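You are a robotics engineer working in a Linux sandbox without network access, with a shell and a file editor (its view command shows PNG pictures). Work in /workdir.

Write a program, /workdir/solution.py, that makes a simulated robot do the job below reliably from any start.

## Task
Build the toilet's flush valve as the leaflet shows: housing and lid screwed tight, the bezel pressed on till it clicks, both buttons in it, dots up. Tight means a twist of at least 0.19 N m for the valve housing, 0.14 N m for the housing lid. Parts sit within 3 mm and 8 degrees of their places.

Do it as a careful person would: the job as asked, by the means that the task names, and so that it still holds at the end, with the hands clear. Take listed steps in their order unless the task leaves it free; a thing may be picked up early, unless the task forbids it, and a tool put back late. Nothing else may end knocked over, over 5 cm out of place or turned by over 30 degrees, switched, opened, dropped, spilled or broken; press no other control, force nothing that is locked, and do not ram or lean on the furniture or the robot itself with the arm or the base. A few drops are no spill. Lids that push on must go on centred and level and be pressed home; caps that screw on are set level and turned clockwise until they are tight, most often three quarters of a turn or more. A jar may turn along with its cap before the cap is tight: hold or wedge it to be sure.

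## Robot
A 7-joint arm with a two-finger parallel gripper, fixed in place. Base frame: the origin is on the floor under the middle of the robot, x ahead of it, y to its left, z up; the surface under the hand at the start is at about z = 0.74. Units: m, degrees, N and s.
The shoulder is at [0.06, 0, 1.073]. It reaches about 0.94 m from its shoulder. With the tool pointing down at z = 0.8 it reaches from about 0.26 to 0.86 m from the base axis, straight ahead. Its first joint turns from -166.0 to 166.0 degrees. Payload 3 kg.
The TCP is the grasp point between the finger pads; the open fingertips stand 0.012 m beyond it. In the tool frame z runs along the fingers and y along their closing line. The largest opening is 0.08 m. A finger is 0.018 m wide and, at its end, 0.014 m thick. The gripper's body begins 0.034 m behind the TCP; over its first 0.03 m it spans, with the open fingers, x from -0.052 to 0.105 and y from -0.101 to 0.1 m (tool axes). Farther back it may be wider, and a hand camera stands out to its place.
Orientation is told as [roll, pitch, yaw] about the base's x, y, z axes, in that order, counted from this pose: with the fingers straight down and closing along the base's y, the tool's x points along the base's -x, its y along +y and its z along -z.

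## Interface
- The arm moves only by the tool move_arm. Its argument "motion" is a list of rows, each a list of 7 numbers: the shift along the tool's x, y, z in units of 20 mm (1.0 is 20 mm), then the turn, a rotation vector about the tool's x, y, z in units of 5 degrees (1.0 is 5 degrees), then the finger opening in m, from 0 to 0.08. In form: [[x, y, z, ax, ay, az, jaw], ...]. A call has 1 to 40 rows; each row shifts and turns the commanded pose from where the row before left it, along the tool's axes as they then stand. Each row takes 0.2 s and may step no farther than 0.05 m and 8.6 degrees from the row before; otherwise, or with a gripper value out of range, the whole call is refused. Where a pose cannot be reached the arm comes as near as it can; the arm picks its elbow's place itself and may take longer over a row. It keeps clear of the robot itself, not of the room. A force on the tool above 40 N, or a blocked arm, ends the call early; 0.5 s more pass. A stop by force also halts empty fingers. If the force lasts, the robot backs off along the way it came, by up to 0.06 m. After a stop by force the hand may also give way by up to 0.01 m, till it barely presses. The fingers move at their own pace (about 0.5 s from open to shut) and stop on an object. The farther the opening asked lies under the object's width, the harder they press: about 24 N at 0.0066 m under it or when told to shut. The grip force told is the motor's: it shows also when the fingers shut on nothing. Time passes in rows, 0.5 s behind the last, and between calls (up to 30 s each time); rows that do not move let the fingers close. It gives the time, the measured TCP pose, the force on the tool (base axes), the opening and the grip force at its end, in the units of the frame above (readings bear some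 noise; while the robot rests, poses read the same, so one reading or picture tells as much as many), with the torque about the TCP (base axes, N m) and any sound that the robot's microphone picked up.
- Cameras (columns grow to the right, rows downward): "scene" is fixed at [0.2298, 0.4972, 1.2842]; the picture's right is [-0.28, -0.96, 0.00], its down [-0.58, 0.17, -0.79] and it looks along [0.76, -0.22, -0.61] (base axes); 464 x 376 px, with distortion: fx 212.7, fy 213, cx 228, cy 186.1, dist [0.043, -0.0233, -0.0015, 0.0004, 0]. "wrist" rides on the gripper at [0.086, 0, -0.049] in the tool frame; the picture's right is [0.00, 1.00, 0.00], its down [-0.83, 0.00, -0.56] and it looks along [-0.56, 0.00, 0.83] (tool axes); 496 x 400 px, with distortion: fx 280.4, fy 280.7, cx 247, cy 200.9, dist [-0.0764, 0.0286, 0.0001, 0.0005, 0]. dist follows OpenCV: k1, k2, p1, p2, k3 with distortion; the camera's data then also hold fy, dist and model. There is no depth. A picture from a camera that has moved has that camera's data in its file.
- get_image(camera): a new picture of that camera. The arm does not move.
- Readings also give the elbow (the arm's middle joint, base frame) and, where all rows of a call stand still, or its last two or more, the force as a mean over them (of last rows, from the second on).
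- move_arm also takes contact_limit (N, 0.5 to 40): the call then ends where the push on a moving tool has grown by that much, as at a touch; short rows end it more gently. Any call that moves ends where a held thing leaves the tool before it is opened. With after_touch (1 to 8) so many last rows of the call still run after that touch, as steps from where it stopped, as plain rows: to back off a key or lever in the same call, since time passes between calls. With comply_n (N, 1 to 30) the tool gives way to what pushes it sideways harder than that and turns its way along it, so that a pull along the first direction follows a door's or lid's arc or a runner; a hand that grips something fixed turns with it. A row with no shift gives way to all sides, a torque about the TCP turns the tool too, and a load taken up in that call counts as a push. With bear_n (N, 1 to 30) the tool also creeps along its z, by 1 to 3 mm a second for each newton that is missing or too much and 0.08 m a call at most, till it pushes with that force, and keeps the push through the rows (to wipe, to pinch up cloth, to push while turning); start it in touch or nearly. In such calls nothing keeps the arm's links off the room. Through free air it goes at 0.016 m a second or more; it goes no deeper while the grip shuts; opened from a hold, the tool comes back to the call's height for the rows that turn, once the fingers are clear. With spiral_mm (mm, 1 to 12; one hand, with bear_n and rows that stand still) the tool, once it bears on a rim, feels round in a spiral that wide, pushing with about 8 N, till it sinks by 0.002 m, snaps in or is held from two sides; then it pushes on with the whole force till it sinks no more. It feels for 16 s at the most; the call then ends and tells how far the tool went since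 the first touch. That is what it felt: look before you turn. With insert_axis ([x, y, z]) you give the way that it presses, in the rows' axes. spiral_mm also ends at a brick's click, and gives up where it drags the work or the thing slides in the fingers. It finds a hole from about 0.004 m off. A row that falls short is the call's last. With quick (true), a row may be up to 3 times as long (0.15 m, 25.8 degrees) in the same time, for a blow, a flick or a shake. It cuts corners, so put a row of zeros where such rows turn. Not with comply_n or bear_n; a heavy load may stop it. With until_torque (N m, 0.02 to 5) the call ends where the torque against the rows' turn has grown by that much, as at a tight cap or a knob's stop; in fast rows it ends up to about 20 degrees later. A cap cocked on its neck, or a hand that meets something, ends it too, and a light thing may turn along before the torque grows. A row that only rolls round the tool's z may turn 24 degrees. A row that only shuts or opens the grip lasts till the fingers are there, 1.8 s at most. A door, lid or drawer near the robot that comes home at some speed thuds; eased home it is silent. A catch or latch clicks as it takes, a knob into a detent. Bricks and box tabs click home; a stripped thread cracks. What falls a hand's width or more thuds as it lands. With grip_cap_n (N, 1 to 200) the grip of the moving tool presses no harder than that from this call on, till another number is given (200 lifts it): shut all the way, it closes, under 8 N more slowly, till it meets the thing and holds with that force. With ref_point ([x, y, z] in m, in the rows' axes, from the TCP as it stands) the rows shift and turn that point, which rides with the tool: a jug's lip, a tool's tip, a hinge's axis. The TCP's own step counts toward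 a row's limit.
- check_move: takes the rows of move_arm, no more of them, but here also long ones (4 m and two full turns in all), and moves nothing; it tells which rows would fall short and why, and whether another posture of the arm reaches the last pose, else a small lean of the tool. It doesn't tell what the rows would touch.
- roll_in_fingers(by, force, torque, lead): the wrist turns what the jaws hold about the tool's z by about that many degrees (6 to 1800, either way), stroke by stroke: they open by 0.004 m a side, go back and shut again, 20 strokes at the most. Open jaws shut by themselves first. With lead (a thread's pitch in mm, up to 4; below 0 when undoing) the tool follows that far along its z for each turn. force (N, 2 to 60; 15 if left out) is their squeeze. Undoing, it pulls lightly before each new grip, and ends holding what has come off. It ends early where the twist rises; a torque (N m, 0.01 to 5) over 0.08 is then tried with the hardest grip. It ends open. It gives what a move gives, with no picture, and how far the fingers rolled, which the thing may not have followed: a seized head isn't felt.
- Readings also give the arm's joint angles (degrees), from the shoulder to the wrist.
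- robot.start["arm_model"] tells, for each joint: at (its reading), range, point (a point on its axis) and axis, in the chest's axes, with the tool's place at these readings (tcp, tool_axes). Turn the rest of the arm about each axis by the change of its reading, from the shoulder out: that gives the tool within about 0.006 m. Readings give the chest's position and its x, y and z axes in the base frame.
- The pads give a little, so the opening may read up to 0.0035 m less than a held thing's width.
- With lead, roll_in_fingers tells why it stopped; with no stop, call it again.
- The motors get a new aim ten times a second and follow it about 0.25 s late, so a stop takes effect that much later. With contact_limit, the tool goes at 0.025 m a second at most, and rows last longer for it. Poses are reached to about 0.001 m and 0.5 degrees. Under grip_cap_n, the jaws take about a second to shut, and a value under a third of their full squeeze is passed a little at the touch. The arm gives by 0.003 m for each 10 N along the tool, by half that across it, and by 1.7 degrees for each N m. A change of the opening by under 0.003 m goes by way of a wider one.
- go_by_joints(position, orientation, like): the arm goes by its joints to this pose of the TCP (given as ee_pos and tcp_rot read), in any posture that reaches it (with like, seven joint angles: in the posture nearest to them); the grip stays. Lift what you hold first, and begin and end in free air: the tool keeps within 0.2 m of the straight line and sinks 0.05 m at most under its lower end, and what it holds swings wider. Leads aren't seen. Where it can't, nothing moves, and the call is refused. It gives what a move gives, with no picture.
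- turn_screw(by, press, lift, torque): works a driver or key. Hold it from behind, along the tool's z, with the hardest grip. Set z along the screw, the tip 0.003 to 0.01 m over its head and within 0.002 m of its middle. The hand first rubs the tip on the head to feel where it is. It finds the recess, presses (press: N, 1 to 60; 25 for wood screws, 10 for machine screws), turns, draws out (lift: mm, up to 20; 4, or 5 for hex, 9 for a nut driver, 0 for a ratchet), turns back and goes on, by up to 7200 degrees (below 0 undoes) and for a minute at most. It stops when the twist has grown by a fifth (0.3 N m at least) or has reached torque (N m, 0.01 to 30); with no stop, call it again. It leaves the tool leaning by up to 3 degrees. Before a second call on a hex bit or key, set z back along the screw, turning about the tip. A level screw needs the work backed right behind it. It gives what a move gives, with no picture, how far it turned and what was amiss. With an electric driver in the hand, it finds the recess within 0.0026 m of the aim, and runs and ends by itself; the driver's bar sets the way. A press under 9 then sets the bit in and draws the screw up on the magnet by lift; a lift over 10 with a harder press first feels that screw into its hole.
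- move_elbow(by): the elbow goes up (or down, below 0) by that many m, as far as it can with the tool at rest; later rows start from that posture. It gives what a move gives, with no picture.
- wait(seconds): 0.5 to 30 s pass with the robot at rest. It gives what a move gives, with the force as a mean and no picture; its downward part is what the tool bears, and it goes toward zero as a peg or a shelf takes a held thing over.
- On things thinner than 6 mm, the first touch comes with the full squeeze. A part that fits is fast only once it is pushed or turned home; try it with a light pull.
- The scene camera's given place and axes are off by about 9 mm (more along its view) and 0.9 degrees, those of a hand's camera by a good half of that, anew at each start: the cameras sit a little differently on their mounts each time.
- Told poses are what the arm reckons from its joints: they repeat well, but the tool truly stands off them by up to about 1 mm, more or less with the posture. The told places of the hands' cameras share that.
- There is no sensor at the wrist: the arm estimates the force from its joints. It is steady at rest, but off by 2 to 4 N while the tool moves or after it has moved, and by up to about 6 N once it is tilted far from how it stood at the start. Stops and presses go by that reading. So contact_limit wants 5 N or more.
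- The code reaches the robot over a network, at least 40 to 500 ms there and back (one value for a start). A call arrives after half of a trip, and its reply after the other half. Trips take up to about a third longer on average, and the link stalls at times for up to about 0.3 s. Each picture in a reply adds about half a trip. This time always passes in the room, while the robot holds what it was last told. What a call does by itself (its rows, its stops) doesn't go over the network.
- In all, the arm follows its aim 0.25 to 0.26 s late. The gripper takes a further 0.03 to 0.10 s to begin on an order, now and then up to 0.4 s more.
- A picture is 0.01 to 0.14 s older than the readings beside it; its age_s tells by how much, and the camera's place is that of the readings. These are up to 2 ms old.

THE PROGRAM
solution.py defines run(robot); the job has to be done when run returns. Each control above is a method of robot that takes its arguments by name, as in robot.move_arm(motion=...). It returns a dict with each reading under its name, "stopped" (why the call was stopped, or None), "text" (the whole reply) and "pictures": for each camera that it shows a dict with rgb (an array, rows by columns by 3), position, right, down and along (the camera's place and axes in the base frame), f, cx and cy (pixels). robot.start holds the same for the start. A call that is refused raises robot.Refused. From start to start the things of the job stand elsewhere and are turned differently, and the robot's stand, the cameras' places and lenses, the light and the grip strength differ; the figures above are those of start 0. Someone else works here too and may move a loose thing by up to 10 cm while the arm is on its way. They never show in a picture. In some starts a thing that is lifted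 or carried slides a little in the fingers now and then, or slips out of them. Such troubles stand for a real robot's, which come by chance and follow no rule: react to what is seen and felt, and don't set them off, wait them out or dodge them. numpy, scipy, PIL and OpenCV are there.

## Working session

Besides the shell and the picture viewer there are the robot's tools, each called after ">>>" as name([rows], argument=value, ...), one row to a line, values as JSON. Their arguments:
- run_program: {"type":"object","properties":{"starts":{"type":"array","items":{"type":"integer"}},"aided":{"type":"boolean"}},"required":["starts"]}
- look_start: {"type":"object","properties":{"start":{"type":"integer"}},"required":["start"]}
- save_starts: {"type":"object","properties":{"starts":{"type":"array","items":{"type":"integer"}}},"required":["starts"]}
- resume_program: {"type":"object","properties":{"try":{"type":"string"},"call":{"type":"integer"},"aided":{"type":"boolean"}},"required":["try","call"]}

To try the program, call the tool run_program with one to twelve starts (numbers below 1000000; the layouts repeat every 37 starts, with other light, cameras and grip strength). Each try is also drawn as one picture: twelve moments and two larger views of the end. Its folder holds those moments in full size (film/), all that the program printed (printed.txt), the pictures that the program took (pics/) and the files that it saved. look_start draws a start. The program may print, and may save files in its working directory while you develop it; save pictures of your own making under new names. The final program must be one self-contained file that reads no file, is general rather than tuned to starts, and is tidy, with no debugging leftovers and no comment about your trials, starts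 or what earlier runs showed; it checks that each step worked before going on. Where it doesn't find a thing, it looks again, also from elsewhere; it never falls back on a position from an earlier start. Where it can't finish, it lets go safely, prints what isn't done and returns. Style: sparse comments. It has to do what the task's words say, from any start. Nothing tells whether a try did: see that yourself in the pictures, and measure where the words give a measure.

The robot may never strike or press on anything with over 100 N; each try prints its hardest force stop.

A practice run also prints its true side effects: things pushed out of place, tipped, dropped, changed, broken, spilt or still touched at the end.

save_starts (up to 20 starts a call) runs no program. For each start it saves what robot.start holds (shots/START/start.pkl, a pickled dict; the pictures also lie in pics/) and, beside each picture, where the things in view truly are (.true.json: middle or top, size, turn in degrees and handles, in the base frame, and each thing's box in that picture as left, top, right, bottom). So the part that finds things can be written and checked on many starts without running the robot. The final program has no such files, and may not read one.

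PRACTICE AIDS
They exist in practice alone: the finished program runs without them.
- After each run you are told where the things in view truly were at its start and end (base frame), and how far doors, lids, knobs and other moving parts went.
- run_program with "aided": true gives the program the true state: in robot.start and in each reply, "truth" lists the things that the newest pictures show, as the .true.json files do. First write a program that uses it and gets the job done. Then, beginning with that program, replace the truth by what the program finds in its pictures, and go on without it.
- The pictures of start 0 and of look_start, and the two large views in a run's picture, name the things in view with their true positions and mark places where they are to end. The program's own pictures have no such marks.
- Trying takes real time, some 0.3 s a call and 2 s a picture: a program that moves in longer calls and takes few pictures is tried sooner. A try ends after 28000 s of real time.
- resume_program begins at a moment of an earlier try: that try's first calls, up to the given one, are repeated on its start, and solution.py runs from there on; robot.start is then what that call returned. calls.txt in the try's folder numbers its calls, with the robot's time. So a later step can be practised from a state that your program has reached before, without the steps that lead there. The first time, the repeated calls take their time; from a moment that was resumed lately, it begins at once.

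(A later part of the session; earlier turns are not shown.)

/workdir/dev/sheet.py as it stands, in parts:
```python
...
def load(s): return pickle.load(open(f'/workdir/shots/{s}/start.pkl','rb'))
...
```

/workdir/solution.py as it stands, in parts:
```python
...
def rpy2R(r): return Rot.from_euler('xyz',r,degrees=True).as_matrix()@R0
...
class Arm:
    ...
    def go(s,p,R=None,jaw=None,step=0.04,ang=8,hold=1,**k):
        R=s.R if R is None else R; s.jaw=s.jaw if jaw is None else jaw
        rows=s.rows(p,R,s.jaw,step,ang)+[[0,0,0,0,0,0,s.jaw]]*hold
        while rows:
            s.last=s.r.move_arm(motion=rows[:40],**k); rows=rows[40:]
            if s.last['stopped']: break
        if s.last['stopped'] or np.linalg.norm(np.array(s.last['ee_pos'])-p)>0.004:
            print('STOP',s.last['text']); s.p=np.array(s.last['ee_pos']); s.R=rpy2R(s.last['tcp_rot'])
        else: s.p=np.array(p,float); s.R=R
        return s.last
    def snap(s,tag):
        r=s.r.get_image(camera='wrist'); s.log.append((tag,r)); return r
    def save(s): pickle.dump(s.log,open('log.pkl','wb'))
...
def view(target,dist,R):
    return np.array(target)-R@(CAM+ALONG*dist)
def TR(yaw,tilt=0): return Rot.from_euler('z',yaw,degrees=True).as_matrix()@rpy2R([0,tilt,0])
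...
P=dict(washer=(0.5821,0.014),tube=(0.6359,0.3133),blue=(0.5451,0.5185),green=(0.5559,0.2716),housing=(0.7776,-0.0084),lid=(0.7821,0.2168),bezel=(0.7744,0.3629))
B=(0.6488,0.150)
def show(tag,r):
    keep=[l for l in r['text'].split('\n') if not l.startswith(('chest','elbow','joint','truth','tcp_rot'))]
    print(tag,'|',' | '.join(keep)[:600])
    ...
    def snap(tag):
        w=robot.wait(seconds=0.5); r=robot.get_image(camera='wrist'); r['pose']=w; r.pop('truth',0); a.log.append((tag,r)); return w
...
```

>>> resume_program(try="runs/006_start0", call=138, aided=true)

```text
start 0: the program ran to its end; ended at 231 s after 14 calls; force stops 1, the hardest at 46 N; side effects: none; picture: runs/007_start0/film.png
truly, at the start (base frame, m): seal washer middle [0.584, 0.014, 0.744], turned 7.0 degrees; overflow tube middle [0.637, 0.313, 0.784], turned -166.0 degrees; blue float middle [0.546, 0.519, 0.755], turned -157.0 degrees; green float middle [0.557, 0.272, 0.75], turned -138.0 degrees; large flush button middle [0.777, -0.094, 0.753], turned -15.0 degrees; small flush button middle [0.639, 0.376, 0.753], turned -132.0 degrees; valve housing middle [0.778, -0.008, 0.786], turned 154.0 degrees; housing lid middle [0.783, 0.217, 0.757], turned 145.0 degrees; button bezel middle [0.775, 0.363, 0.757], turned 35.0 degrees
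truly, at the end (base frame, m): seal washer middle [0.649, 0.15, 0.774], turned 10.0 degrees; overflow tube middle [0.65, 0.15, 0.822], turned 179.0 degrees; blue float middle [0.548, 0.33, 0.755], turned -161.0 degrees; green float middle [0.65, 0.149, 0.793], turned 131.0 degrees; large flush button middle [0.777, -0.094, 0.753], turned -15.0 degrees; small flush button middle [0.639, 0.376, 0.753], turned -132.0 degrees; valve housing middle [0.65, 0.15, 0.806], turned -7.0 degrees; housing lid middle [0.783, 0.217, 0.757], turned 145.0 degrees; button bezel middle [0.775, 0.363, 0.757], turned 35.0 degrees; leaflet middle [0.956, 0.18, 0.873], turned -96.0 degrees
force: [4.7, 3.09, 4.58] | torque: [-0.42, 0.06, 0.08] | finger_gap: 0.0554 | grasp_force: 24.0 | stops so far: 1, the hardest at 46 N
turn [-0.2, 0.4, -129.7] | t: 184.7 | ee_pos: [0.6507, 0.1506, 0.8449] | wrist_force: [6.0, 3.1, 5.2] | mean force: [6.87, 3.18, 5.16] | torque: [0.0, 0.06, 0.12] | finger_gap: 0.0554 | grasp_force: 24.1 | stops so far: 1, the hardest at 46 N
turn [-0.5, 0.3, -146.1] | t: 186.0 | ee_pos: [0.6482, 0.1486, 0.8453] | wrist_force: [1.4, -2.5, 4.0] | torque: [0.29, 0.2, 0.13] | finger_gap: 0.0548 | grasp_force: 22.7 | out of reach, approached as far as the arm can: row 2 (row 2: joint 7 at its end (1 is at the shoulder); short by 0.0 m and 4.0 degrees) | stops so far: 1, the hardest at 46 N
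roll [0.2, 0.3, 73.1] | t: 229.8 | ee_pos: [0.6502, 0.1502, 0.8398] | wrist_force: [0.6, 0.0, 0.8] | mean force: [0.4, -0.01, 1.0] | torque: [-0.13, 0.14, -0.07] | finger_gap: 0.07 | grasp_force: 0.1 | stops so far: 1, the hardest at 46 N | fingers rolled: 369.0 | strokes: 5 | stopped: the twist at the wrist rose to the torque asked for
[{'name': 'seal washer', 'centre': [0.649, 0.15, 0.774], 'size': [0.043, 0.043, 0.008], 'yaw': 10.0, 'tilt': 0, 'foot_top_z': [0.77, 0.778]}, {'name': 'overflow tube', 'centre': [0.65, 0.15, 0.822], 'size': [0.04, 0.04, 0.088], 'yaw': 179.0, 'tilt': 0, 'foot_top_z': [0.778, 0.866]}, {'name': 'blue float', 'centre': [0.548, 0.33, 0.755], 'size': [0.043, 0.043, 0.03], 'yaw': -161.0, 'tilt': 0, 'foot_top_z': [0.74, 0.77]}, {'name': 'green float', 'centre': [0.65, 0.149, 0.793], 'size': [0.039, 0.039, 0.02], 'yaw': 131.0, 'tilt': 0, 'foot_top_z': [0.783, 0.803]}, {'name': 'large flush button', 'centre': [0.777, -0.094, 0.753], 'size': [0.025, 0.042, 0.026], 'yaw': -15.0, 'tilt': 0, 'foot_top_z': [0.74, 0.766]}, {'name': 'small flush button', 'centre': [0.639, 0.376, 0.753], 'size': [0.015, 0.037, 0.026], 'yaw': -132.0, 'tilt': 0, 'foot_top_z': [0.74, 0.766]}, {'name': 'valve housing', 'centre': [0.65, 0.15, 0.806], 'size': [0.056, 0.056, 0.092], 'yaw': -7.0, 'tilt': 0, 'foot_top_z': [0.76, 0.852]}, {'name': 'housing lid', 'centre': [0.783, 0.217, 0.757], 'size': [0.059, 0.059, 0.034], 'yaw': 145.0, 'tilt': 0, 'foot_top_z': [0.74, 0.774]}, {'name': 'button bezel', 'centre': [0.775, 0.363, 0.757], 'size': [0.054, 0.054, 0.034], 'yaw': 35.0, 'tilt': 0, 'foot_top_z': [0.74, 0.774]}, {'name': 'leaflet', 'centre': [0.956, 0.18, 0.873], 'size': [0.42, 0.193, 0.265], 'yaw': -96.0, 'tilt': 0, 'foot_top_z': [0.74, 1.005]}]
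```

```bash
cd /workdir; grep -E '^(bear|turn)' runs/007_start0/printed.txt | sed 's/| stops so far[^|]*//' | cut -c1-200; cat runs/007_start0/calls.txt | tail -15
```

```text
bear | t: 173.9 | ee_pos: [0.649, 0.1498, 0.8462] | wrist_force: [-0.2, 2.4, 5.7] | mean force: [-0.04, 2.37, 5.24] | torque: [-0.22, -0.07, 0.1] | finger_gap: 0.0554 | grasp_force: 24.3 
turn [0.0, -0.1, -9.7] | t: 175.3 | ee_pos: [0.649, 0.1502, 0.846] | wrist_force: [2.7, 2.6, 5.2] | mean force: [2.61, 2.76, 5.46] | torque: [-0.26, 0.1, 0.21] | finger_gap: 0.0554 | grasp_force: 23.8
turn [0.1, -0.1, -29.5] | t: 176.8 | ee_pos: [0.6489, 0.1504, 0.8456] | wrist_force: [3.5, 0.3, 5.6] | mean force: [3.84, 0.57, 4.63] | torque: [-0.1, 0.31, 0.15] | finger_gap: 0.0554 | grasp_force: 2
turn [0.1, 0.0, -49.5] | t: 178.2 | ee_pos: [0.6492, 0.1507, 0.8454] | wrist_force: [3.6, 2.9, 4.4] | mean force: [3.58, 3.16, 4.44] | torque: [-0.25, 0.2, 0.03] | finger_gap: 0.0554 | grasp_force: 24
turn [0.1, 0.0, -69.7] | t: 180.0 | ee_pos: [0.6496, 0.1509, 0.8453] | wrist_force: [3.5, 3.1, 4.6] | mean force: [2.76, 2.71, 5.89] | torque: [-0.19, 0.2, 0.06] | finger_gap: 0.0554 | grasp_force: 24
turn [0.2, 0.0, -89.5] | t: 181.4 | ee_pos: [0.65, 0.151, 0.8451] | wrist_force: [7.7, 1.8, 3.9] | mean force: [5.98, 1.77, 4.6] | torque: [-0.27, 0.23, 0.05] | finger_gap: 0.0554 | grasp_force: 23.9 
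turn [0.2, 0.3, -109.8] | t: 183.3 | ee_pos: [0.6504, 0.151, 0.8448] | wrist_force: [4.4, 3.1, 4.9] | mean force: [4.7, 3.09, 4.58] | torque: [-0.42, 0.06, 0.08] | finger_gap: 0.0554 | grasp_force: 24
turn [-0.2, 0.4, -129.7] | t: 184.7 | ee_pos: [0.6507, 0.1506, 0.8449] | wrist_force: [6.0, 3.1, 5.2] | mean force: [6.87, 3.18, 5.16] | torque: [0.0, 0.06, 0.12] | finger_gap: 0.0554 | grasp_force: 2
turn [-0.5, 0.3, -146.1] | t: 186.0 | ee_pos: [0.6482, 0.1486, 0.8453] | wrist_force: [1.4, -2.5, 4.0] | torque: [0.29, 0.2, 0.13] | finger_gap: 0.0548 | grasp_force: 22.7 | out of reach, approached a
138 172.3 s wait
139 173.9 s move_arm
140 175.3 s move_arm
141 176.8 s move_arm
142 178.2 s move_arm
143 180.0 s move_arm
144 181.4 s move_arm
145 183.3 s move_arm
146 184.7 s move_arm
147 186.0 s move_arm
148 187.1 s wait
149 187.2 s get_image
150 229.8 s roll_in_fingers
151 230.9 s wait
152 231.1 s get_image
```

```bash
cd /workdir; python3 - <<'E'
s=open('solution.py').read()
i=s.index("    a.jaw=0\n")
s=s[:i]+'''    a.go([*a.p[:2],0.9],jaw=0.08); snap('housing left')
    def fix(p,R):
        for i in range(2):
            e=np.array(p)-a.last['ee_pos']; rv=Rot.from_matrix(rpy2R(a.last['tcp_rot']).T@R).as_rotvec()
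            a.last=robot.move_arm(motion=[[*map(float,R.T@e/0.02),*map(float,np.degrees(rv)/5),a.jaw]])
    off=np.array([0.0007,0,0])
    def pick(n,xy,h,R,open_=0.08):
        p=np.array([*xy,Z+h])+off; a.go([*a.p[:2],0.96],hold=0); a.go(p+[0,0,0.15],R,open_); a.go(p+[0,0,0.05]); fix(p+[0,0,0.05],R); snap(n+' hover')
        a.go(p,contact_limit=8); snap(n+' open'); show('shut',a.go(a.p,jaw=0,hold=4)); snap(n+' shut'); a.go(p+[0,0,0.05]); snap(n+' lifted')
    def put(n,xy,h,above,final,R):
        p=np.array([*xy,Z+above+h+0.01])+off
        a.go([*a.p[:2],p[2]],hold=0); a.go(p,R); fix(p,R); show(n+' over',snap(n+' over'))
        show(n+' insert',a.go([*p[:2],Z+final+h],contact_limit=8,step=0.005)); snap(n+' in')
    def leave(n,jaw=0.08):
        a.go(a.p,jaw=jaw,hold=3); a.go([*a.p[:2],a.p[2]+0.06]); snap(n+' left')
    pick('lid',P['lid'],0.0135,TR(30)); put('lid',B,0.0135,0.127,0.09,TR(100))
    r=robot.roll_in_fingers(by=900,force=20,torque=0.25,lead=4.0); show(f'roll {r["tcp_rot"]}',r); print([t for t in r['truth'] if 'hous' in t['name']])
    a.last=r; a.p=np.array(r['ee_pos']); a.R=rpy2R(r['tcp_rot']); leave('lid')
    Rb=TR(205,4); pick('bezel',P['bezel'],0.031,Rb); put('bezel',B,0.031,0.142,0.11,TR(205-35-90,4))
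    for f in (10,15,20,25,30):
        r=robot.move_arm(motion=[[0,0,0,0,0,0,0]]*10,bear_n=f); show(f'press {f}',r)
        if 'click' in r['text']: break
    a.last=r; a.p=np.array(r['ee_pos']); a.R=rpy2R(r['tcp_rot']); leave('bezel'); print([t for t in a.last['truth'] if 'bez' in t['name']])
    c,s_=np.cos(np.radians(-132)),np.sin(np.radians(-132))
    pick('small',(0.638+c*0.004-s_*0.0003,0.376+s_*0.004+c*0.0003),0.029,TR(48),0.055); put('small',(B[0],B[1]+0.0113),0.029,0.16,0.13,TR(90)); leave('small',0.05)
    c,s_=np.cos(np.radians(-15)),np.sin(np.radians(-15))
    pick('large',(0.7762-c*0.006,-0.0942-s_*0.006+0.0001),0.029,TR(165),0.06); put('large',(B[0],B[1]-0.0043),0.029,0.172,0.13,TR(90)); leave('large',0.055)
    print([t for t in a.last['truth'] if 'button' in t['name']])
    a.save()
'''
s=s.replace("print('STOP',s.last['text']);","print('STOP',s.last['stopped']);")
s=s.replace("if not l.startswith(('chest',","if not l.startswith(('stops so','t:','mean','chest',").replace("[:600]","[:260]")
open('solution.py','w').write(s)
E
```

```text
(no output)
```

>>> resume_program(try="runs/007_start0", call=151, aided=true)

```text
start 0: the program crashed; ended at 320 s after 37 calls; force stops 0; side effects: none; picture: runs/008_start0/film.png
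truly, at the start (base frame, m): seal washer middle [0.584, 0.014, 0.744], turned 7.0 degrees; overflow tube middle [0.637, 0.313, 0.784], turned -166.0 degrees; blue float middle [0.546, 0.519, 0.755], turned -157.0 degrees; green float middle [0.557, 0.272, 0.75], turned -138.0 degrees; large flush button middle [0.777, -0.094, 0.753], turned -15.0 degrees; small flush button middle [0.639, 0.376, 0.753], turned -132.0 degrees; valve housing middle [0.778, -0.008, 0.786], turned 154.0 degrees; housing lid middle [0.783, 0.217, 0.757], turned 145.0 degrees; button bezel middle [0.775, 0.363, 0.757], turned 35.0 degrees
truly, at the end (base frame, m): seal washer middle [0.649, 0.15, 0.774], turned 10.0 degrees; overflow tube middle [0.65, 0.15, 0.822], turned 179.0 degrees; blue float middle [0.548, 0.33, 0.755], turned -161.0 degrees; green float middle [0.65, 0.149, 0.793], turned 131.0 degrees; small flush button middle [0.639, 0.376, 0.753], turned -132.0 degrees; valve housing middle [0.65, 0.15, 0.806], turned -16.0 degrees; housing lid middle [0.65, 0.15, 0.857], turned -153.0 degrees; button bezel middle [0.775, 0.363, 0.757], turned 35.0 degrees; leaflet middle [0.956, 0.18, 0.873], turned -96.0 degrees
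7, 0.7534] | wrist_force: [-0.6, -0.3, -0.7] | torque: [0.08, 0.08, 0.16] | finger_gap: 0.0581 | grasp_force: 23.7
lid over | ee_pos: [0.6492, 0.1502, 0.8903] | wrist_force: [1.9, -0.2, -0.3] | torque: [-0.07, 0.22, 0.03] | finger_gap: 0.0581 | grasp_force: 24.5
STOP stopped in row 8: the force on the tool changed by as much as was asked; the commanded pose now lies on the row's line, as far along as the tool got
lid insert | ee_pos: [0.6502, 0.1498, 0.8601] | wrist_force: [-0.8, 0.3, 1.4] | torque: [-0.28, -0.05, 0.04] | finger_gap: 0.0581 | grasp_force: 24.4 | stopped in row 8: the force on the tool changed by as much as was asked; the commanded pose now lies on the row's line, a
roll [0.4, 0.6, -33.5] | ee_pos: [0.6504, 0.1498, 0.8562] | wrist_force: [-0.1, -0.7, -0.2] | torque: [-0.03, 0.17, -0.01] | finger_gap: 0.0736 | grasp_force: 0.1 | fingers rolled: 712.0 | strokes: 6 | stopped: the twist at the wrist rose to the torque asked for
[{'name': 'valve housing', 'centre': [0.65, 0.15, 0.806], 'size': [0.056, 0.056, 0.092], 'yaw': -16.0, 'tilt': 0, 'foot_top_z': [0.76, 0.852]}, {'name': 'housing lid', 'centre': [0.65, 0.15, 0.857], 'size': [0.059, 0.059, 0.034], 'yaw': -153.0, 'tilt': 0, 'foot_top_z': [0.84, 0.874]}]
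STOP None
STOP None
Traceback (most recent call last):
  File "solution.py", line 77, in run
    Rb=TR(205,4); pick('bezel',P['bezel'],0.031,Rb); put('bezel',B,0.031,0.142,0.11,TR(205-35-90,4))
                  ~~~~^^^^^^^^^^^^^^^^^^^^^^^^^^^^^
  File "solution.py", line 66, in pick
    p=np.array([*xy,Z+h])+off; a.go([*a.p[:2],0.96],hold=0); a.go(p+[0,0,0.15],R,open_); a.go(p+[0,0,0.05]); fix(p+[0,0,0.05],R); snap(n+' hover')
                                                                                                             ~~~^^^^^^^^^^^^^^^^
  File "solution.py", line 63, in fix
    a.last=robot.move_arm(motion=[[*map(float,R.T@e/0.02),*map(float,np.degrees(rv)/5),a.jaw]])
           ~~~~~~~~~~~~~~^^^^^^^^^^^^^^^^^^^^^^^^^^^^^^^^^^^^^^^^^^^^^^^^^^^^^^^^^^^^^^^^^^^^^^
Refused: row 1 steps farther than a row can; nothing moved
```

```bash
cd /workdir; cp solution.py dev/exp_rest.py; python3 - <<'E'
s=open('solution.py').read()
i=s.index("    a.go([*a.p[:2],0.9],jaw=0.08); snap('housing left')")
s=s[:i]+'''    def rep(tag,r):
        y=[t['yaw'] for t in r['truth'] if 'valve' in t['name']]
        print(tag,r['tcp_rot'][2],y,r['torque'][2],[l for l in r['text'].split('\\n') if l.startswith(('heard','stopped'))])
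    rep('open',robot.wait(seconds=1))
    rep('shut',robot.move_arm(motion=[[0,0,0,0,0,0,0]]*4))
    for k in range(6): rep('back',robot.move_arm(motion=[[0,0,0,0,0,-0.6,0]]))
    for k in range(3): rep('back',robot.move_arm(motion=[[0,0,0,0,0,-1.5,0]]*2))
    for k in range(40):
        r=robot.move_arm(motion=[[0,0,0,0,0,0.8 if k>3 else 1.5,0]]); rep('on',r)
'''
open('solution.py','w').write(s)
E
```

```text
(no output)
```

>>> resume_program(try="runs/007_start0", call=151, aided=true)

```text
start 0: the program ran to its end; ended at 276 s after 51 calls; force stops 0; side effects: fv housing is still touched; picture: runs/009_start0/film.png
truly, at the start (base frame, m): seal washer middle [0.584, 0.014, 0.744], turned 7.0 degrees; overflow tube middle [0.637, 0.313, 0.784], turned -166.0 degrees; blue float middle [0.546, 0.519, 0.755], turned -157.0 degrees; green float middle [0.557, 0.272, 0.75], turned -138.0 degrees; large flush button middle [0.777, -0.094, 0.753], turned -15.0 degrees; small flush button middle [0.639, 0.376, 0.753], turned -132.0 degrees; valve housing middle [0.778, -0.008, 0.786], turned 154.0 degrees; housing lid middle [0.783, 0.217, 0.757], turned 145.0 degrees; button bezel middle [0.775, 0.363, 0.757], turned 35.0 degrees
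truly, at the end (base frame, m): seal washer middle [0.649, 0.15, 0.774], turned 10.0 degrees; overflow tube middle [0.65, 0.15, 0.822], turned 179.0 degrees; blue float middle [0.548, 0.33, 0.755], turned -161.0 degrees; green float middle [0.65, 0.149, 0.793], turned 131.0 degrees; large flush button middle [0.777, -0.094, 0.753], turned -15.0 degrees; small flush button middle [0.639, 0.376, 0.753], turned -132.0 degrees; valve housing middle [0.65, 0.15, 0.806], turned -16.0 degrees; housing lid middle [0.783, 0.217, 0.757], turned 145.0 degrees; button bezel middle [0.775, 0.363, 0.757], turned 35.0 degrees; leaflet middle [0.956, 0.18, 0.873], turned -96.0 degrees
open 73.1 [-7.0] -0.05 []
shut 73.1 [-7.0] -0.07 []
back 75.7 [-4.0] -0.26 []
back 78.8 [-1.0] -0.11 []
back 81.6 [2.0] -0.05 []
back 84.8 [5.0] 0.0 []
back 87.7 [8.0] 0.01 []
back 90.7 [11.0] -0.01 []
back 106.3 [26.0] 0.18 []
back 121.1 [41.0] 0.01 []
back 135.9 [56.0] 0.07 []
on 128.4 [49.0] 0.13 []
on 121.2 [41.0] 0.03 []
on 113.5 [34.0] 0.04 []
on 106.0 [26.0] -0.11 []
on 102.1 [22.0] 0.02 []
on 98.2 [18.0] 0.0 []
on 94.1 [14.0] 0.17 []
on 90.0 [10.0] 0.11 []
on 86.2 [6.0] 0.18 []
on 82.1 [2.0] 0.4 []
on 78.6 [-1.0] 0.37 []
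on 74.6 [-5.0] 0.35 []
on 70.7 [-9.0] 0.51 []
on 66.7 [-13.0] 0.44 []
on 63.2 [-16.0] 0.67 []
on 59.3 [-16.0] 0.69 []
on 55.3 [-16.0] 0.6 []
on 51.3 [-16.0] 0.57 []
on 47.0 [-16.0] 0.54 []
on 42.6 [-16.0] 0.27 []
on 39.8 [-16.0] 0.76 []
on 35.7 [-16.0] 0.86 []
on 30.9 [-16.0] 0.61 []
on 26.9 [-16.0] 0.7 []
on 22.7 [-16.0] 0.44 []
on 18.8 [-16.0] 0.39 []
on 15.5 [-16.0] 0.74 []
on 11.0 [-16.0] 0.59 []
on 7.1 [-16.0] 0.66 []
on 2.9 [-16.0] 0.58 []
on -1.6 [-16.0] 0.35 []
on -4.8 [-16.0] 0.81 []
on -8.4 [-16.0] 0.78 []
on -12.9 [-16.0] 0.63 []
on -16.9 [-16.0] 0.56 []
on -21.5 [-16.0] 0.6 []
on -25.5 [-16.0] 0.51 []
on -28.3 [-16.0] 0.9 []
on -32.8 [-16.0] 0.83 []
on -37.0 [-16.0] 0.6 []
```

```bash
cd /workdir; python3 - <<'E'
s=open('dev/exp_rest.py').read()
i=s.index("    r=robot.roll_in_fingers(by=900"); j=s.index("    a.last=r; a.p=np.array(r['ee_pos']); a.R=rpy2R(r['tcp_rot']); leave('lid')")
s=s[:i]+'''    def rep(tag,r):
        y=[(t['yaw'],t['foot_top_z'][0]) for t in r['truth'] if 'hous' in t['name']]
        print(tag,r['t'],r['ee_pos'][2],r['tcp_rot'][2],y,r['torque'][2],r['grasp_force'],[l for l in r['text'].split('\\n') if l.startswith(('heard','stopped','fingers','strokes'))])
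    r=robot.roll_in_fingers(by=900,force=12,lead=4.0); rep('roll',r)
    rep('shut',robot.move_arm(motion=[[0,0,0,0,0,0,0]]*8,grip_cap_n=12))
    for k in range(12): rep('on',robot.move_arm(motion=[[0,0,0,0,0,1,0]]))
    r=robot.move_arm(motion=[[0,0,0,0,0,0,0.08]],grip_cap_n=200)
'''+s[j:]
s=s.replace("Rb=TR(205,4); pick","a.go([*a.p[:2],0.96],TR(110)); Rb=TR(205,4); pick")
s=s.replace("    pick('large'","    a.go([*a.p[:2],0.98]); pick('large'").replace("a.go([*a.p[:2],0.96],hold=0); a.go(p+[0,0,0.15],R,open_)","a.go([*a.p[:2],0.97],hold=0); a.go([*p[:2],0.97],R,open_); a.go(p+[0,0,0.15],R)")
open('solution.py','w').write(s)
E
grep -n roll runs/008_start0/calls.txt
```

```text
150:150 229.8 s roll_in_fingers
180:180 308.9 s roll_in_fingers
```

>>> resume_program(try="runs/007_start0", call=151, aided=true)

```text
start 0: the program crashed; ended at 336 s after 54 calls; force stops 0; side effects: none; picture: runs/010_start0/film.png
truly, at the start (base frame, m): seal washer middle [0.584, 0.014, 0.744], turned 7.0 degrees; overflow tube middle [0.637, 0.313, 0.784], turned -166.0 degrees; blue float middle [0.546, 0.519, 0.755], turned -157.0 degrees; green float middle [0.557, 0.272, 0.75], turned -138.0 degrees; large flush button middle [0.777, -0.094, 0.753], turned -15.0 degrees; small flush button middle [0.639, 0.376, 0.753], turned -132.0 degrees; valve housing middle [0.778, -0.008, 0.786], turned 154.0 degrees; housing lid middle [0.783, 0.217, 0.757], turned 145.0 degrees; button bezel middle [0.775, 0.363, 0.757], turned 35.0 degrees
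truly, at the end (base frame, m): seal washer middle [0.649, 0.15, 0.774], turned 10.0 degrees; overflow tube middle [0.65, 0.15, 0.822], turned 179.0 degrees; blue float middle [0.548, 0.33, 0.755], turned -161.0 degrees; green float middle [0.65, 0.149, 0.793], turned 131.0 degrees; large flush button middle [0.777, -0.094, 0.753], turned -15.0 degrees; small flush button middle [0.639, 0.376, 0.753], turned -132.0 degrees; valve housing middle [0.65, 0.15, 0.806], turned -16.0 degrees; housing lid middle [0.65, 0.15, 0.857], turned -150.0 degrees; button bezel middle [0.775, 0.363, 0.757], turned 35.0 degrees; leaflet middle [0.956, 0.18, 0.873], turned -96.0 degrees
ed; the commanded pose now lies on the row's line, as far
roll 310.9 0.8543 -80.2 [(-16.0, 0.76), (-147.0, 0.841)] 0.03 0.0 ['fingers rolled: 720.0', 'strokes: 6', 'stopped: it turns too hard, or the strokes slip, at about 0.68 N m']
shut 313.8 0.8544 -80.1 [(-16.0, 0.76), (-147.0, 0.841)] 0.03 12.0 []
on 314.6 0.8543 -84.7 [(-16.0, 0.76), (-150.0, 0.84)] 0.37 12.0 []
on 315.4 0.8545 -90.0 [(-16.0, 0.76), (-150.0, 0.84)] 0.15 10.6 []
on 316.8 0.8545 -94.7 [(-16.0, 0.76), (-150.0, 0.84)] 0.44 11.8 []
on 317.6 0.8546 -99.4 [(-16.0, 0.76), (-150.0, 0.84)] 0.55 13.8 []
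on 318.9 0.8547 -104.7 [(-16.0, 0.76), (-150.0, 0.84)] 0.61 12.1 []
on 319.8 0.8548 -109.7 [(-16.0, 0.76), (-150.0, 0.84)] 0.39 11.5 []
on 320.6 0.855 -114.9 [(-16.0, 0.76), (-150.0, 0.84)] 0.16 10.4 []
on 321.9 0.855 -119.4 [(-16.0, 0.76), (-150.0, 0.84)] 0.49 12.9 []
on 323.2 0.8549 -124.9 [(-16.0, 0.76), (-150.0, 0.84)] 0.25 11.7 []
on 324.1 0.855 -129.9 [(-16.0, 0.76), (-150.0, 0.84)] 0.27 12.2 []
on 324.9 0.855 -135.0 [(-16.0, 0.76), (-150.0, 0.84)] 0.29 10.7 []
on 326.3 0.8547 -139.7 [(-16.0, 0.76), (-150.0, 0.84)] 0.41 11.5 []
STOP None
STOP None
STOP None
STOP None
Traceback (most recent call last):
  File "solution.py", line 83, in run
    a.go([*a.p[:2],0.96],TR(110)); Rb=TR(205,4); pick('bezel',P['bezel'],0.031,Rb); put('bezel',B,0.031,0.142,0.11,TR(205-35-90,4))
                                                 ~~~~^^^^^^^^^^^^^^^^^^^^^^^^^^^^^
  File "solution.py", line 66, in pick
    p=np.array([*xy,Z+h])+off; a.go([*a.p[:2],0.97],hold=0); a.go([*p[:2],0.97],R,open_); a.go(p+[0,0,0.15],R); a.go(p+[0,0,0.05]); fix(p+[0,0,0.05],R); snap(n+' hover')
                                                                                                                                    ~~~^^^^^^^^^^^^^^^^
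  File "solution.py", line 63, in fix
    a.last=robot.move_arm(motion=[[*map(float,R.T@e/0.02),*map(float,np.degrees(rv)/5),a.jaw]])
           ~~~~~~~~~~~~~~^^^^^^^^^^^^^^^^^^^^^^^^^^^^^^^^^^^^^^^^^^^^^^^^^^^^^^^^^^^^^^^^^^^^^^
Refused: row 1 steps farther than a row can; nothing moved
```

```bash
mkdir -p /workdir/src; cd /workdir/src; cat > a_head.py <<'E'
"""Builds the toilet's flush valve on its base plate, as the leaflet shows.

Lengths are in mm and angles in degrees. A tool pose is [x, y, z, yaw, tilt],
the tilt being a turn about the line along which the fingers close.
"""
import cv2
import numpy as np
from scipy.optimize import least_squares
from scipy.spatial.transform import Rotation

TABLE = 740.0
SHOULDER = np.array([60.0, 0.0, 1073.0])
UPPER_ARM, FOREARM = 326.6, 392.8
WRIST_BACK, WRIST_ASIDE = 207.0, 88.0
YAW_RANGE = (-112.0, 202.0)
CAMERA_AT = np.array([86.1, 0.0, -49.2])
CAMERA_AXES = np.array([[0, 1, 0], [-0.8269, 0, -0.5623], [-0.5623, 0, 0.8269]]).T
OPEN = 80.0
UP = np.array([0.0, 0.0, 1.0])


class Trouble(Exception):
    """A step did not work out."""


def turn(axis, degrees):
    c, s = np.cos(np.radians(degrees)), np.sin(np.radians(degrees))
    return np.array({"x": [[1, 0, 0], [0, c, -s], [0, s, c]],
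                     "y": [[c, 0, s], [0, 1, 0], [-s, 0, c]],
                     "z": [[c, -s, 0], [s, c, 0], [0, 0, 1]]}[axis])


def tool_axes(yaw, tilt):
    return turn("z", yaw) @ turn("y", tilt) @ np.diag([-1.0, 1.0, -1.0])


def unit(v):
    return v / (np.linalg.norm(v, axis=-1, keepdims=True) + 1e-12)


def wrap(degrees):
    return (degrees + 180.0) % 360.0 - 180.0


def heading(v):
    return np.degrees(np.arctan2(v[1], v[0]))


def towards(degrees):
    return turn("z", degrees)[:, 0]


def azimuth(point):
    return heading(point[:2] - SHOULDER[:2])


def polar(radius, degrees):
    return np.r_[SHOULDER[:2], TABLE] + radius * towards(degrees)


def blur(image, sigma):
    return cv2.GaussianBlur(image, (0, 0), sigma)


def sample(image, uv):
    flat = uv.reshape(-1, uv.shape[-2], 2).astype(np.float32)
    got = cv2.remap(image, flat, None, cv2.INTER_LINEAR)
    return got.reshape(uv.shape[:-1] + image.shape[2:])
E
cat > b_view.py <<'E'


class View:
    """One picture; mount is the shared correction to the told camera pose."""

    def __init__(self, picture, mount=None, gap=None):
        self.rgb = picture["rgb"].astype(np.float32)
        self.mount = np.zeros(6) if mount is None else mount
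        self.told_at = 1000 * np.array(picture["position"], float)
        self.told_axes = np.array([picture[k] for k in ("right", "down", "along")], float).T
        self.focal = np.array([picture["f"], picture.get("fy", picture["f"])])
        self.centre = np.array([picture["cx"], picture["cy"]])
        self.dist = np.array(picture.get("dist", np.zeros(5)), float)
        self.tool = Rotation.from_matrix(self.told_axes @ CAMERA_AXES.T).as_matrix()
        self.tcp = self.told_at - self.tool @ CAMERA_AT
        self.gap = gap
        self.clear = self.clear_of_fingers(3.0)
        log = np.log(blur(self.rgb, 0.7) + 6)
        self.tones = np.dstack([log.mean(2), log[..., 0] - log[..., 2],
                                log[..., 1] - (log[..., 0] + log[..., 2]) / 2])

    def pose(self, mount=None):
        mount = self.mount if mount is None else mount
        return (self.told_at + self.told_axes @ mount[:3],
                self.told_axes @ Rotation.from_rotvec(np.radians(mount[3:6])).as_matrix())

    def project(self, points):
        eye, axes = self.pose()
        seen = (points - eye) @ axes
        depth = np.maximum(seen[..., 2], 1.0)
        x, y = seen[..., 0] / depth, seen[..., 1] / depth
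        k1, k2, p1, p2, k3 = self.dist
        r = np.minimum(x * x + y * y, 2.5)
        gain = 1 + r * (k1 + r * (k2 + r * k3))
        bent = [x * gain + 2 * p1 * x * y + p2 * (r + 2 * x * x),
                y * gain + 2 * p2 * x * y + p1 * (r + 2 * y * y)]
        return np.clip(np.stack(bent, -1) * self.focal + self.centre, -9999, 9999)

    def clear_of_fingers(self, margin):
        mask = np.zeros(self.rgb.shape[:2], np.uint8)
        mask[4:-3, 3:-3] = 1
        outline = [(-1, 13), (15, 13), (32, -36), (5, -36), (-1, -9)]
        for side in (-1, 1) if self.gap is not None else ():
            corners = [(x, side * (self.gap / 2 + y + margin * np.sign(y - 6)), z + margin * np.sign(z))
                       for x in (-10 - margin, 10 + margin) for y, z in outline]
            uv = self.project(self.tcp + np.array(corners) @ self.tool.T)
            cv2.fillConvexPoly(mask, cv2.convexHull(np.int32(uv)), 0)
        return mask.astype(np.float32)


class Grid:
    """A square of level plane onto which pictures are flattened."""

    def __init__(self, middle, half, step):
        line = np.arange(-half, half + step / 2, step)
        self.xy = np.stack(np.meshgrid(middle[0] + line, middle[1] + line), -1)
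        self.step = step

    def pixels(self, view, z):
        return view.project(np.dstack([self.xy, np.full(self.xy.shape[:2], z)]))

    def ring_mean(self, image, inner, outer):
        n = int(outer / self.step + 1)
        radius = np.hypot(*np.mgrid[-n:n + 1, -n:n + 1]) * self.step
        kernel = np.clip((outer - radius) / self.step + 0.5, 0, 1)
        if inner > 0:
            kernel -= np.clip((inner - radius) / self.step + 0.5, 0, 1)
        return cv2.filter2D(image, -1, np.float32(kernel / kernel.sum()))

    def peaks(self, score, count, apart):
        score, found = score.copy(), []
        for _ in range(count):
            index = np.unravel_index(score.argmax(), score.shape)
            found.append((float(score[index]), self.xy[index]))
            score[np.linalg.norm(self.xy - self.xy[index], axis=-1) < apart] = -np.inf
        return found


def base_candidates(view):
    """Places that look like a dark disc on a pale plate amid wood."""
    grid = Grid(SHOULDER, 900, 4.0)
    uv = grid.pixels(view, TABLE + 16)
    light, warmth, _ = np.moveaxis(sample(view.tones, uv), -1, 0)
    clear = sample(view.clear, uv)

    def mean(image, inner, outer):
        return grid.ring_mean(image * clear, inner, outer) / (grid.ring_mean(clear, inner, outer) + 1e-3)

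    plate = mean(light, 48, 62)
    uneven = np.sqrt(np.maximum(mean(light * light, 48, 62) - plate ** 2, 0))
    contrast = plate - mean(light, 12, 38) - uneven
    wood = mean(warmth, 95, 125) - np.maximum(mean(warmth, 48, 62), mean(warmth, 12, 38))
    score = np.clip(contrast, 0, 1) * np.clip(wood / 0.2, 0, 1) * (grid.ring_mean(clear, 0, 62) > 0.8)
    distance = np.linalg.norm(grid.xy - SHOULDER[:2], axis=-1)
    score[(distance < 300) | (distance > 850)] = 0
    return grid.peaks(score, 2, 80)
E
cd ../dev; cat > build.py <<'E'
import glob,sys
def text(extra=()):
    return ''.join(open(f).read() for f in sorted(glob.glob('/workdir/src/[a-z]_*.py')))+''.join(open('/workdir/dev/'+e).read() for e in extra)
open('/workdir/dev/S.py','w').write(text())
if __name__=='__main__': open('/workdir/solution.py','w').write(text(sys.argv[1:]))
E
cat > t7.py <<'E'
import build,pickle,time
from S import *
for s in range(37):
    d=pickle.load(open(f'../shots/{s}/start.pkl','rb')); t=time.time()
    o=[base_candidates(View(d['pictures'][c],gap=g)) for c,g in (('scene',None),('wrist',80))]
    print(s,*[f'{a:.2f}@{b[0]:.0f},{b[1]:.0f}' for k in o for a,b in k],round(time.time()-t,2))
E
python3 t7.py
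```

```text
0 0.69@648,148 0.05@904,40 0.77@648,148 0.08@904,60 0.48
1 0.70@588,96 0.11@864,4 0.81@600,96 0.04@528,-108 0.46
2 0.68@612,96 0.07@844,-164 0.76@604,100 0.14@840,-128 0.45
3 0.56@608,100 0.09@900,4 0.81@604,100 0.01@620,-116 0.44
4 0.76@600,256 0.18@892,96 0.73@592,244 0.18@888,108 0.44
5 0.60@664,212 0.04@628,-432 0.80@648,200 0.02@412,32 0.44
6 0.58@744,100 0.02@608,232 0.75@756,100 0.03@588,236 0.44
7 0.61@580,232 0.10@172,-284 0.02@612,316 0.00@-840,-900 0.36
8 0.61@596,88 0.07@896,-144 0.74@604,92 0.03@500,-208 0.37
9 0.60@604,128 0.13@500,104 0.78@608,100 0.05@504,116 0.39
10 0.64@608,132 0.13@888,-88 0.72@600,156 0.17@872,-20 0.37
11 0.58@700,192 0.06@764,-120 0.70@704,204 0.04@780,-124 0.35
12 0.53@720,136 0.03@-172,204 0.81@708,100 0.01@696,272 0.37
13 0.43@624,292 0.03@456,484 0.02@416,452 0.00@-840,-900 0.37
14 0.51@644,96 0.04@908,8 0.77@644,96 0.07@748,-140 0.4
15 0.71@424,556 0.17@428,-232 0.04@764,-208 0.01@360,480 0.35
16 0.62@688,176 0.04@648,-172 0.77@688,192 0.02@664,-116 0.36
17 0.66@608,236 0.06@900,116 0.02@708,536 0.01@508,368 0.37
18 0.71@592,260 0.13@-300,136 0.69@608,248 0.01@680,356 0.39
19 0.63@608,32 0.07@880,-76 0.75@604,56 0.12@872,-4 0.37
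20 0.65@580,196 0.07@176,312 0.71@600,204 0.05@860,88 0.4
21 0.64@616,100 0.08@688,-96 0.77@604,100 0.04@680,-100 0.42
22 0.63@704,188 0.04@476,-64 0.78@712,200 0.04@480,-36 0.42
23 0.64@620,188 0.06@900,-36 0.80@592,196 0.01@600,300 0.39
24 0.57@716,52 0.03@612,276 0.05@608,32 0.02@576,288 0.37
25 0.64@600,-96 0.09@196,316 0.70@596,-96 0.04@552,168 0.36
26 0.74@588,104 0.08@224,-344 0.75@596,104 0.02@724,224 0.37
27 0.73@600,-16 0.05@396,712 0.82@604,0 0.02@756,284 0.38
28 0.63@604,92 0.14@120,332 0.52@608,80 0.03@380,-132 0.39
29 0.76@604,156 0.15@876,132 0.80@604,164 0.10@464,-56 0.36
30 0.73@596,-392 0.06@700,-72 0.68@600,-392 0.00@168,-296 0.36
31 0.48@616,224 0.07@900,112 0.78@612,204 0.01@476,32 0.36
32 0.62@604,120 0.12@904,56 0.70@600,96 0.02@540,252 0.33
33 0.81@648,244 0.18@372,-60 0.77@656,248 0.01@776,400 0.35
34 0.69@704,160 0.07@588,-88 0.81@708,156 0.03@564,-88 0.36
35 0.52@692,36 0.07@28,-320 0.05@680,276 0.00@-840,-900 0.35
36 0.75@600,204 0.10@876,112 0.04@852,264 0.02@532,456 0.38
```

```bash
cd /workdir/src; cat > c_calib.py <<'E'


def wood_mask(view):
    chroma = view.tones[..., 1:]
    usual = np.median(chroma[:280][view.clear[:280] > 0], axis=0)
    return np.float32((np.abs(blur(chroma, 1.0) - usual) < (0.2, 0.07)).all(2)) * view.clear


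def flattened_grain(view, grid, z):
    uv = grid.pixels(view, z)
    light = sample(np.log(view.rgb.mean(2) + 6), uv)
    wood = cv2.morphologyEx(np.uint8(sample(wood_mask(view), uv) > 0.9), cv2.MORPH_CLOSE, np.ones((3, 3)))
    wood = np.float32(cv2.erode(wood, np.ones((5, 5))))
    grain = (blur(light, 1.0) - blur(light * wood, 5) / (blur(wood, 5) + 1e-3)) * wood
    grain /= np.sqrt(blur(grain * grain, 12)) + 0.005
    near = np.linalg.norm(grid.xy - view.told_at[:2], axis=-1) < 1.5 * (view.told_at[2] - z)
    return np.uint8(np.clip(128 + 40 * grain, 0, 255)), np.uint8(cv2.erode(wood, np.ones((31, 31))) * near)


def grain_matches(flats):
    matches = []
    for i, (first, first_ok) in enumerate(flats):
        for j, (second, second_ok) in enumerate(flats[:i]):
            spots = cv2.goodFeaturesToTrack(first, 80, 0.02, 15, mask=first_ok & second_ok, blockSize=15)
            if spots is None:
                continue
            moved, found, _ = cv2.calcOpticalFlowPyrLK(first, second, spots, None, winSize=(31, 31), maxLevel=2)
            for a, b in zip(spots[found > 0].tolist(), moved[found > 0].tolist()):
                if min(b) > 0 and max(b) < len(second) - 1:
                    patches = cv2.getRectSubPix(first, (31, 31), a), cv2.getRectSubPix(second, (31, 31), b)
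                    if cv2.matchTemplate(*patches, cv2.TM_CCOEFF_NORMED)[0, 0] > 0.62:
                        matches.append((i, j, *a, *b))
    return np.array(matches).reshape(-1, 6)


def calibrate(views, middle):
    """Corrects the views' shared mount so that they agree on the table's grain.

    Returns the table's height, or None if the pictures do not settle it.
    """
    mount, table, grid = views[0].mount, TABLE, Grid(middle, 300, 1.0)

    def poses(trial):
        return [np.array(part) for part in zip(*(view.pose(trial) for view in views))]

    for _ in range(3):
        matches = grain_matches([flattened_grain(view, grid, table) for view in views])
        if len(matches) < 60:
            return None
        which = matches[:, :2].astype(int)
        spots = np.dstack([matches[:, 2:].reshape(-1, 2, 2) + grid.xy[0, 0], np.full(which.shape, table)])
        eyes, axes = poses(mount)
        rays = np.einsum("nkji,nkj->nki", axes[which], spots - eyes[which])

        def misfit(x):
            eyes, axes = poses(x)
            way, eye = np.einsum("nkij,nkj->nki", axes[which], rays), eyes[which]
            hit = eye[..., :2] + way[..., :2] * (TABLE + x[6] - eye[..., 2:]) / way[..., 2:]
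            return np.r_[2 * (hit[:, 0] - hit[:, 1]).ravel(), x / (5, 5, 5, 0.6, 0.6, 0.6, 2)]

        solved = least_squares(misfit, np.r_[mount, table - TABLE], loss="cauchy")
        mount[:], table = solved.x[:6], TABLE + solved.x[6]
    return table if np.median(np.abs(solved.fun)) < 1.5 else None
E
cat > g_arm.py <<'E'


class Arm:
    """Moves the tool, in the frame in which the hand camera's place is told."""

    def __init__(self, robot):
        self.robot = robot
        self.mount = np.zeros(6)
        self.offset = np.zeros(3)
        self.jaw = OPEN
        self.note(robot.start)
        self.sync()

    def note(self, reply):
        self.reply = reply
        self.gap = 1000 * reply["finger_gap"]
        return reply

    def measured(self):
        return 1000 * np.array(self.reply["ee_pos"]) - self.offset

    def sync(self, position=None, axes=None):
        if position is None:
            position = self.measured()
            axes = Rotation.from_euler("xyz", self.reply["tcp_rot"], degrees=True).as_matrix() @ tool_axes(0, 0)
        rough = azimuth(position) - self.reply["joint angles"][6]
        yaw = rough + wrap(heading(axes[:, 1]) - 90 - rough)
        tilt = np.degrees(np.arctan2(-axes[:, 2] @ towards(yaw), -axes[2, 2]))
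        self.pose, self.axes = np.r_[position, yaw, tilt], axes

    def rows(self, poses, speed):
        rows, pose, axes = [], self.pose, self.axes
        for goal in poses:
            span = goal - pose
            count = int(max(np.linalg.norm(span[:3]) / (0.2 * speed), np.hypot(*span[3:]) / 8) + 1)
            for k in range(1, count + 1):
                new = tool_axes(*(pose + span * k / count)[3:])
                spin = np.degrees(Rotation.from_matrix(axes.T @ new).as_rotvec())
                parts = int(np.linalg.norm(spin) / 8.5 + 1)
                row = np.r_[span[:3] @ axes / 20 / count / parts, spin / 5 / parts, self.jaw / 1000]
                rows += [row.tolist()] * parts
                axes = new
            pose = goal
        return rows

    def move(self, *poses, speed=200, **options):
        """Goes through the poses; tells whether it got to the last one."""
        poses = [np.array(pose, float) for pose in poses]
        rows = self.rows(poses, speed)
        for first in range(0, len(rows), 40):
            reply = self.note(self.robot.move_arm(motion=rows[first:first + 40], **options))
            if reply["stopped"] or "out of reach" in reply["text"]:
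                self.sync()
                if reply["stopped"] or first + 40 < len(rows):
                    return False
                return np.linalg.norm(self.pose - poses[-1]) < 3
        self.pose, self.axes = poses[-1], tool_axes(*poses[-1][3:])
        return True

    def stay(self, rows=1, **options):
        return self.note(self.robot.move_arm(motion=[[0.0] * 6 + [self.jaw / 1000]] * rows, **options))

    def grip(self, opening, cap=200):
        self.jaw = float(min(opening, OPEN))
        self.stay(3 if cap == 200 else 7, grip_cap_n=cap)

    def look(self):
        self.stay()
        view = View(self.robot.get_image(camera="wrist")["pictures"]["wrist"], self.mount, self.gap)
        self.offset += self.measured() - view.tcp
        self.sync(view.tcp, view.tool)
        return view


def viewpoint(target, distance, yaw, tilt):
    """The tool pose from which the camera has the target in its middle."""
    return np.r_[target - tool_axes(yaw, tilt) @ (CAMERA_AT + distance * CAMERA_AXES[:, 2]), yaw, tilt]
E
cd ../dev; cat > x_survey.py <<'E'
def run(robot):
    import pickle
    arm=Arm(robot); P=robot.start['pictures']
    c=max(base_candidates(View(P['scene']))+base_candidates(View(P['wrist'],gap=80)),key=lambda k:k[0])[1]
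    az=azimuth(c); B=np.r_[c,TABLE+15]
    poses=[viewpoint(polar(750,az+d),380,az+d,12) for d in (-30,0,30)]
    poses+=[viewpoint(polar(500,az+d),380,az+d+y,20) for d,y in ((38,40),(0,0),(-38,-40))]
    poses+=[viewpoint(B,d,az+y,t) for d,y,t in ((240,-90,15),(220,0,0),(240,90,15),(280,175,10))]
    V=[]
    for p in poses:
        ok=arm.move(p); V.append(arm.look())
        if not ok: print('missed',p.round(),arm.reply['text'][-300:])
    t=calibrate(V,c); print(arm.mount.round(2),t,arm.offset.round(2))
E
python3 build.py x_survey.py
```

```text
(no output)
```

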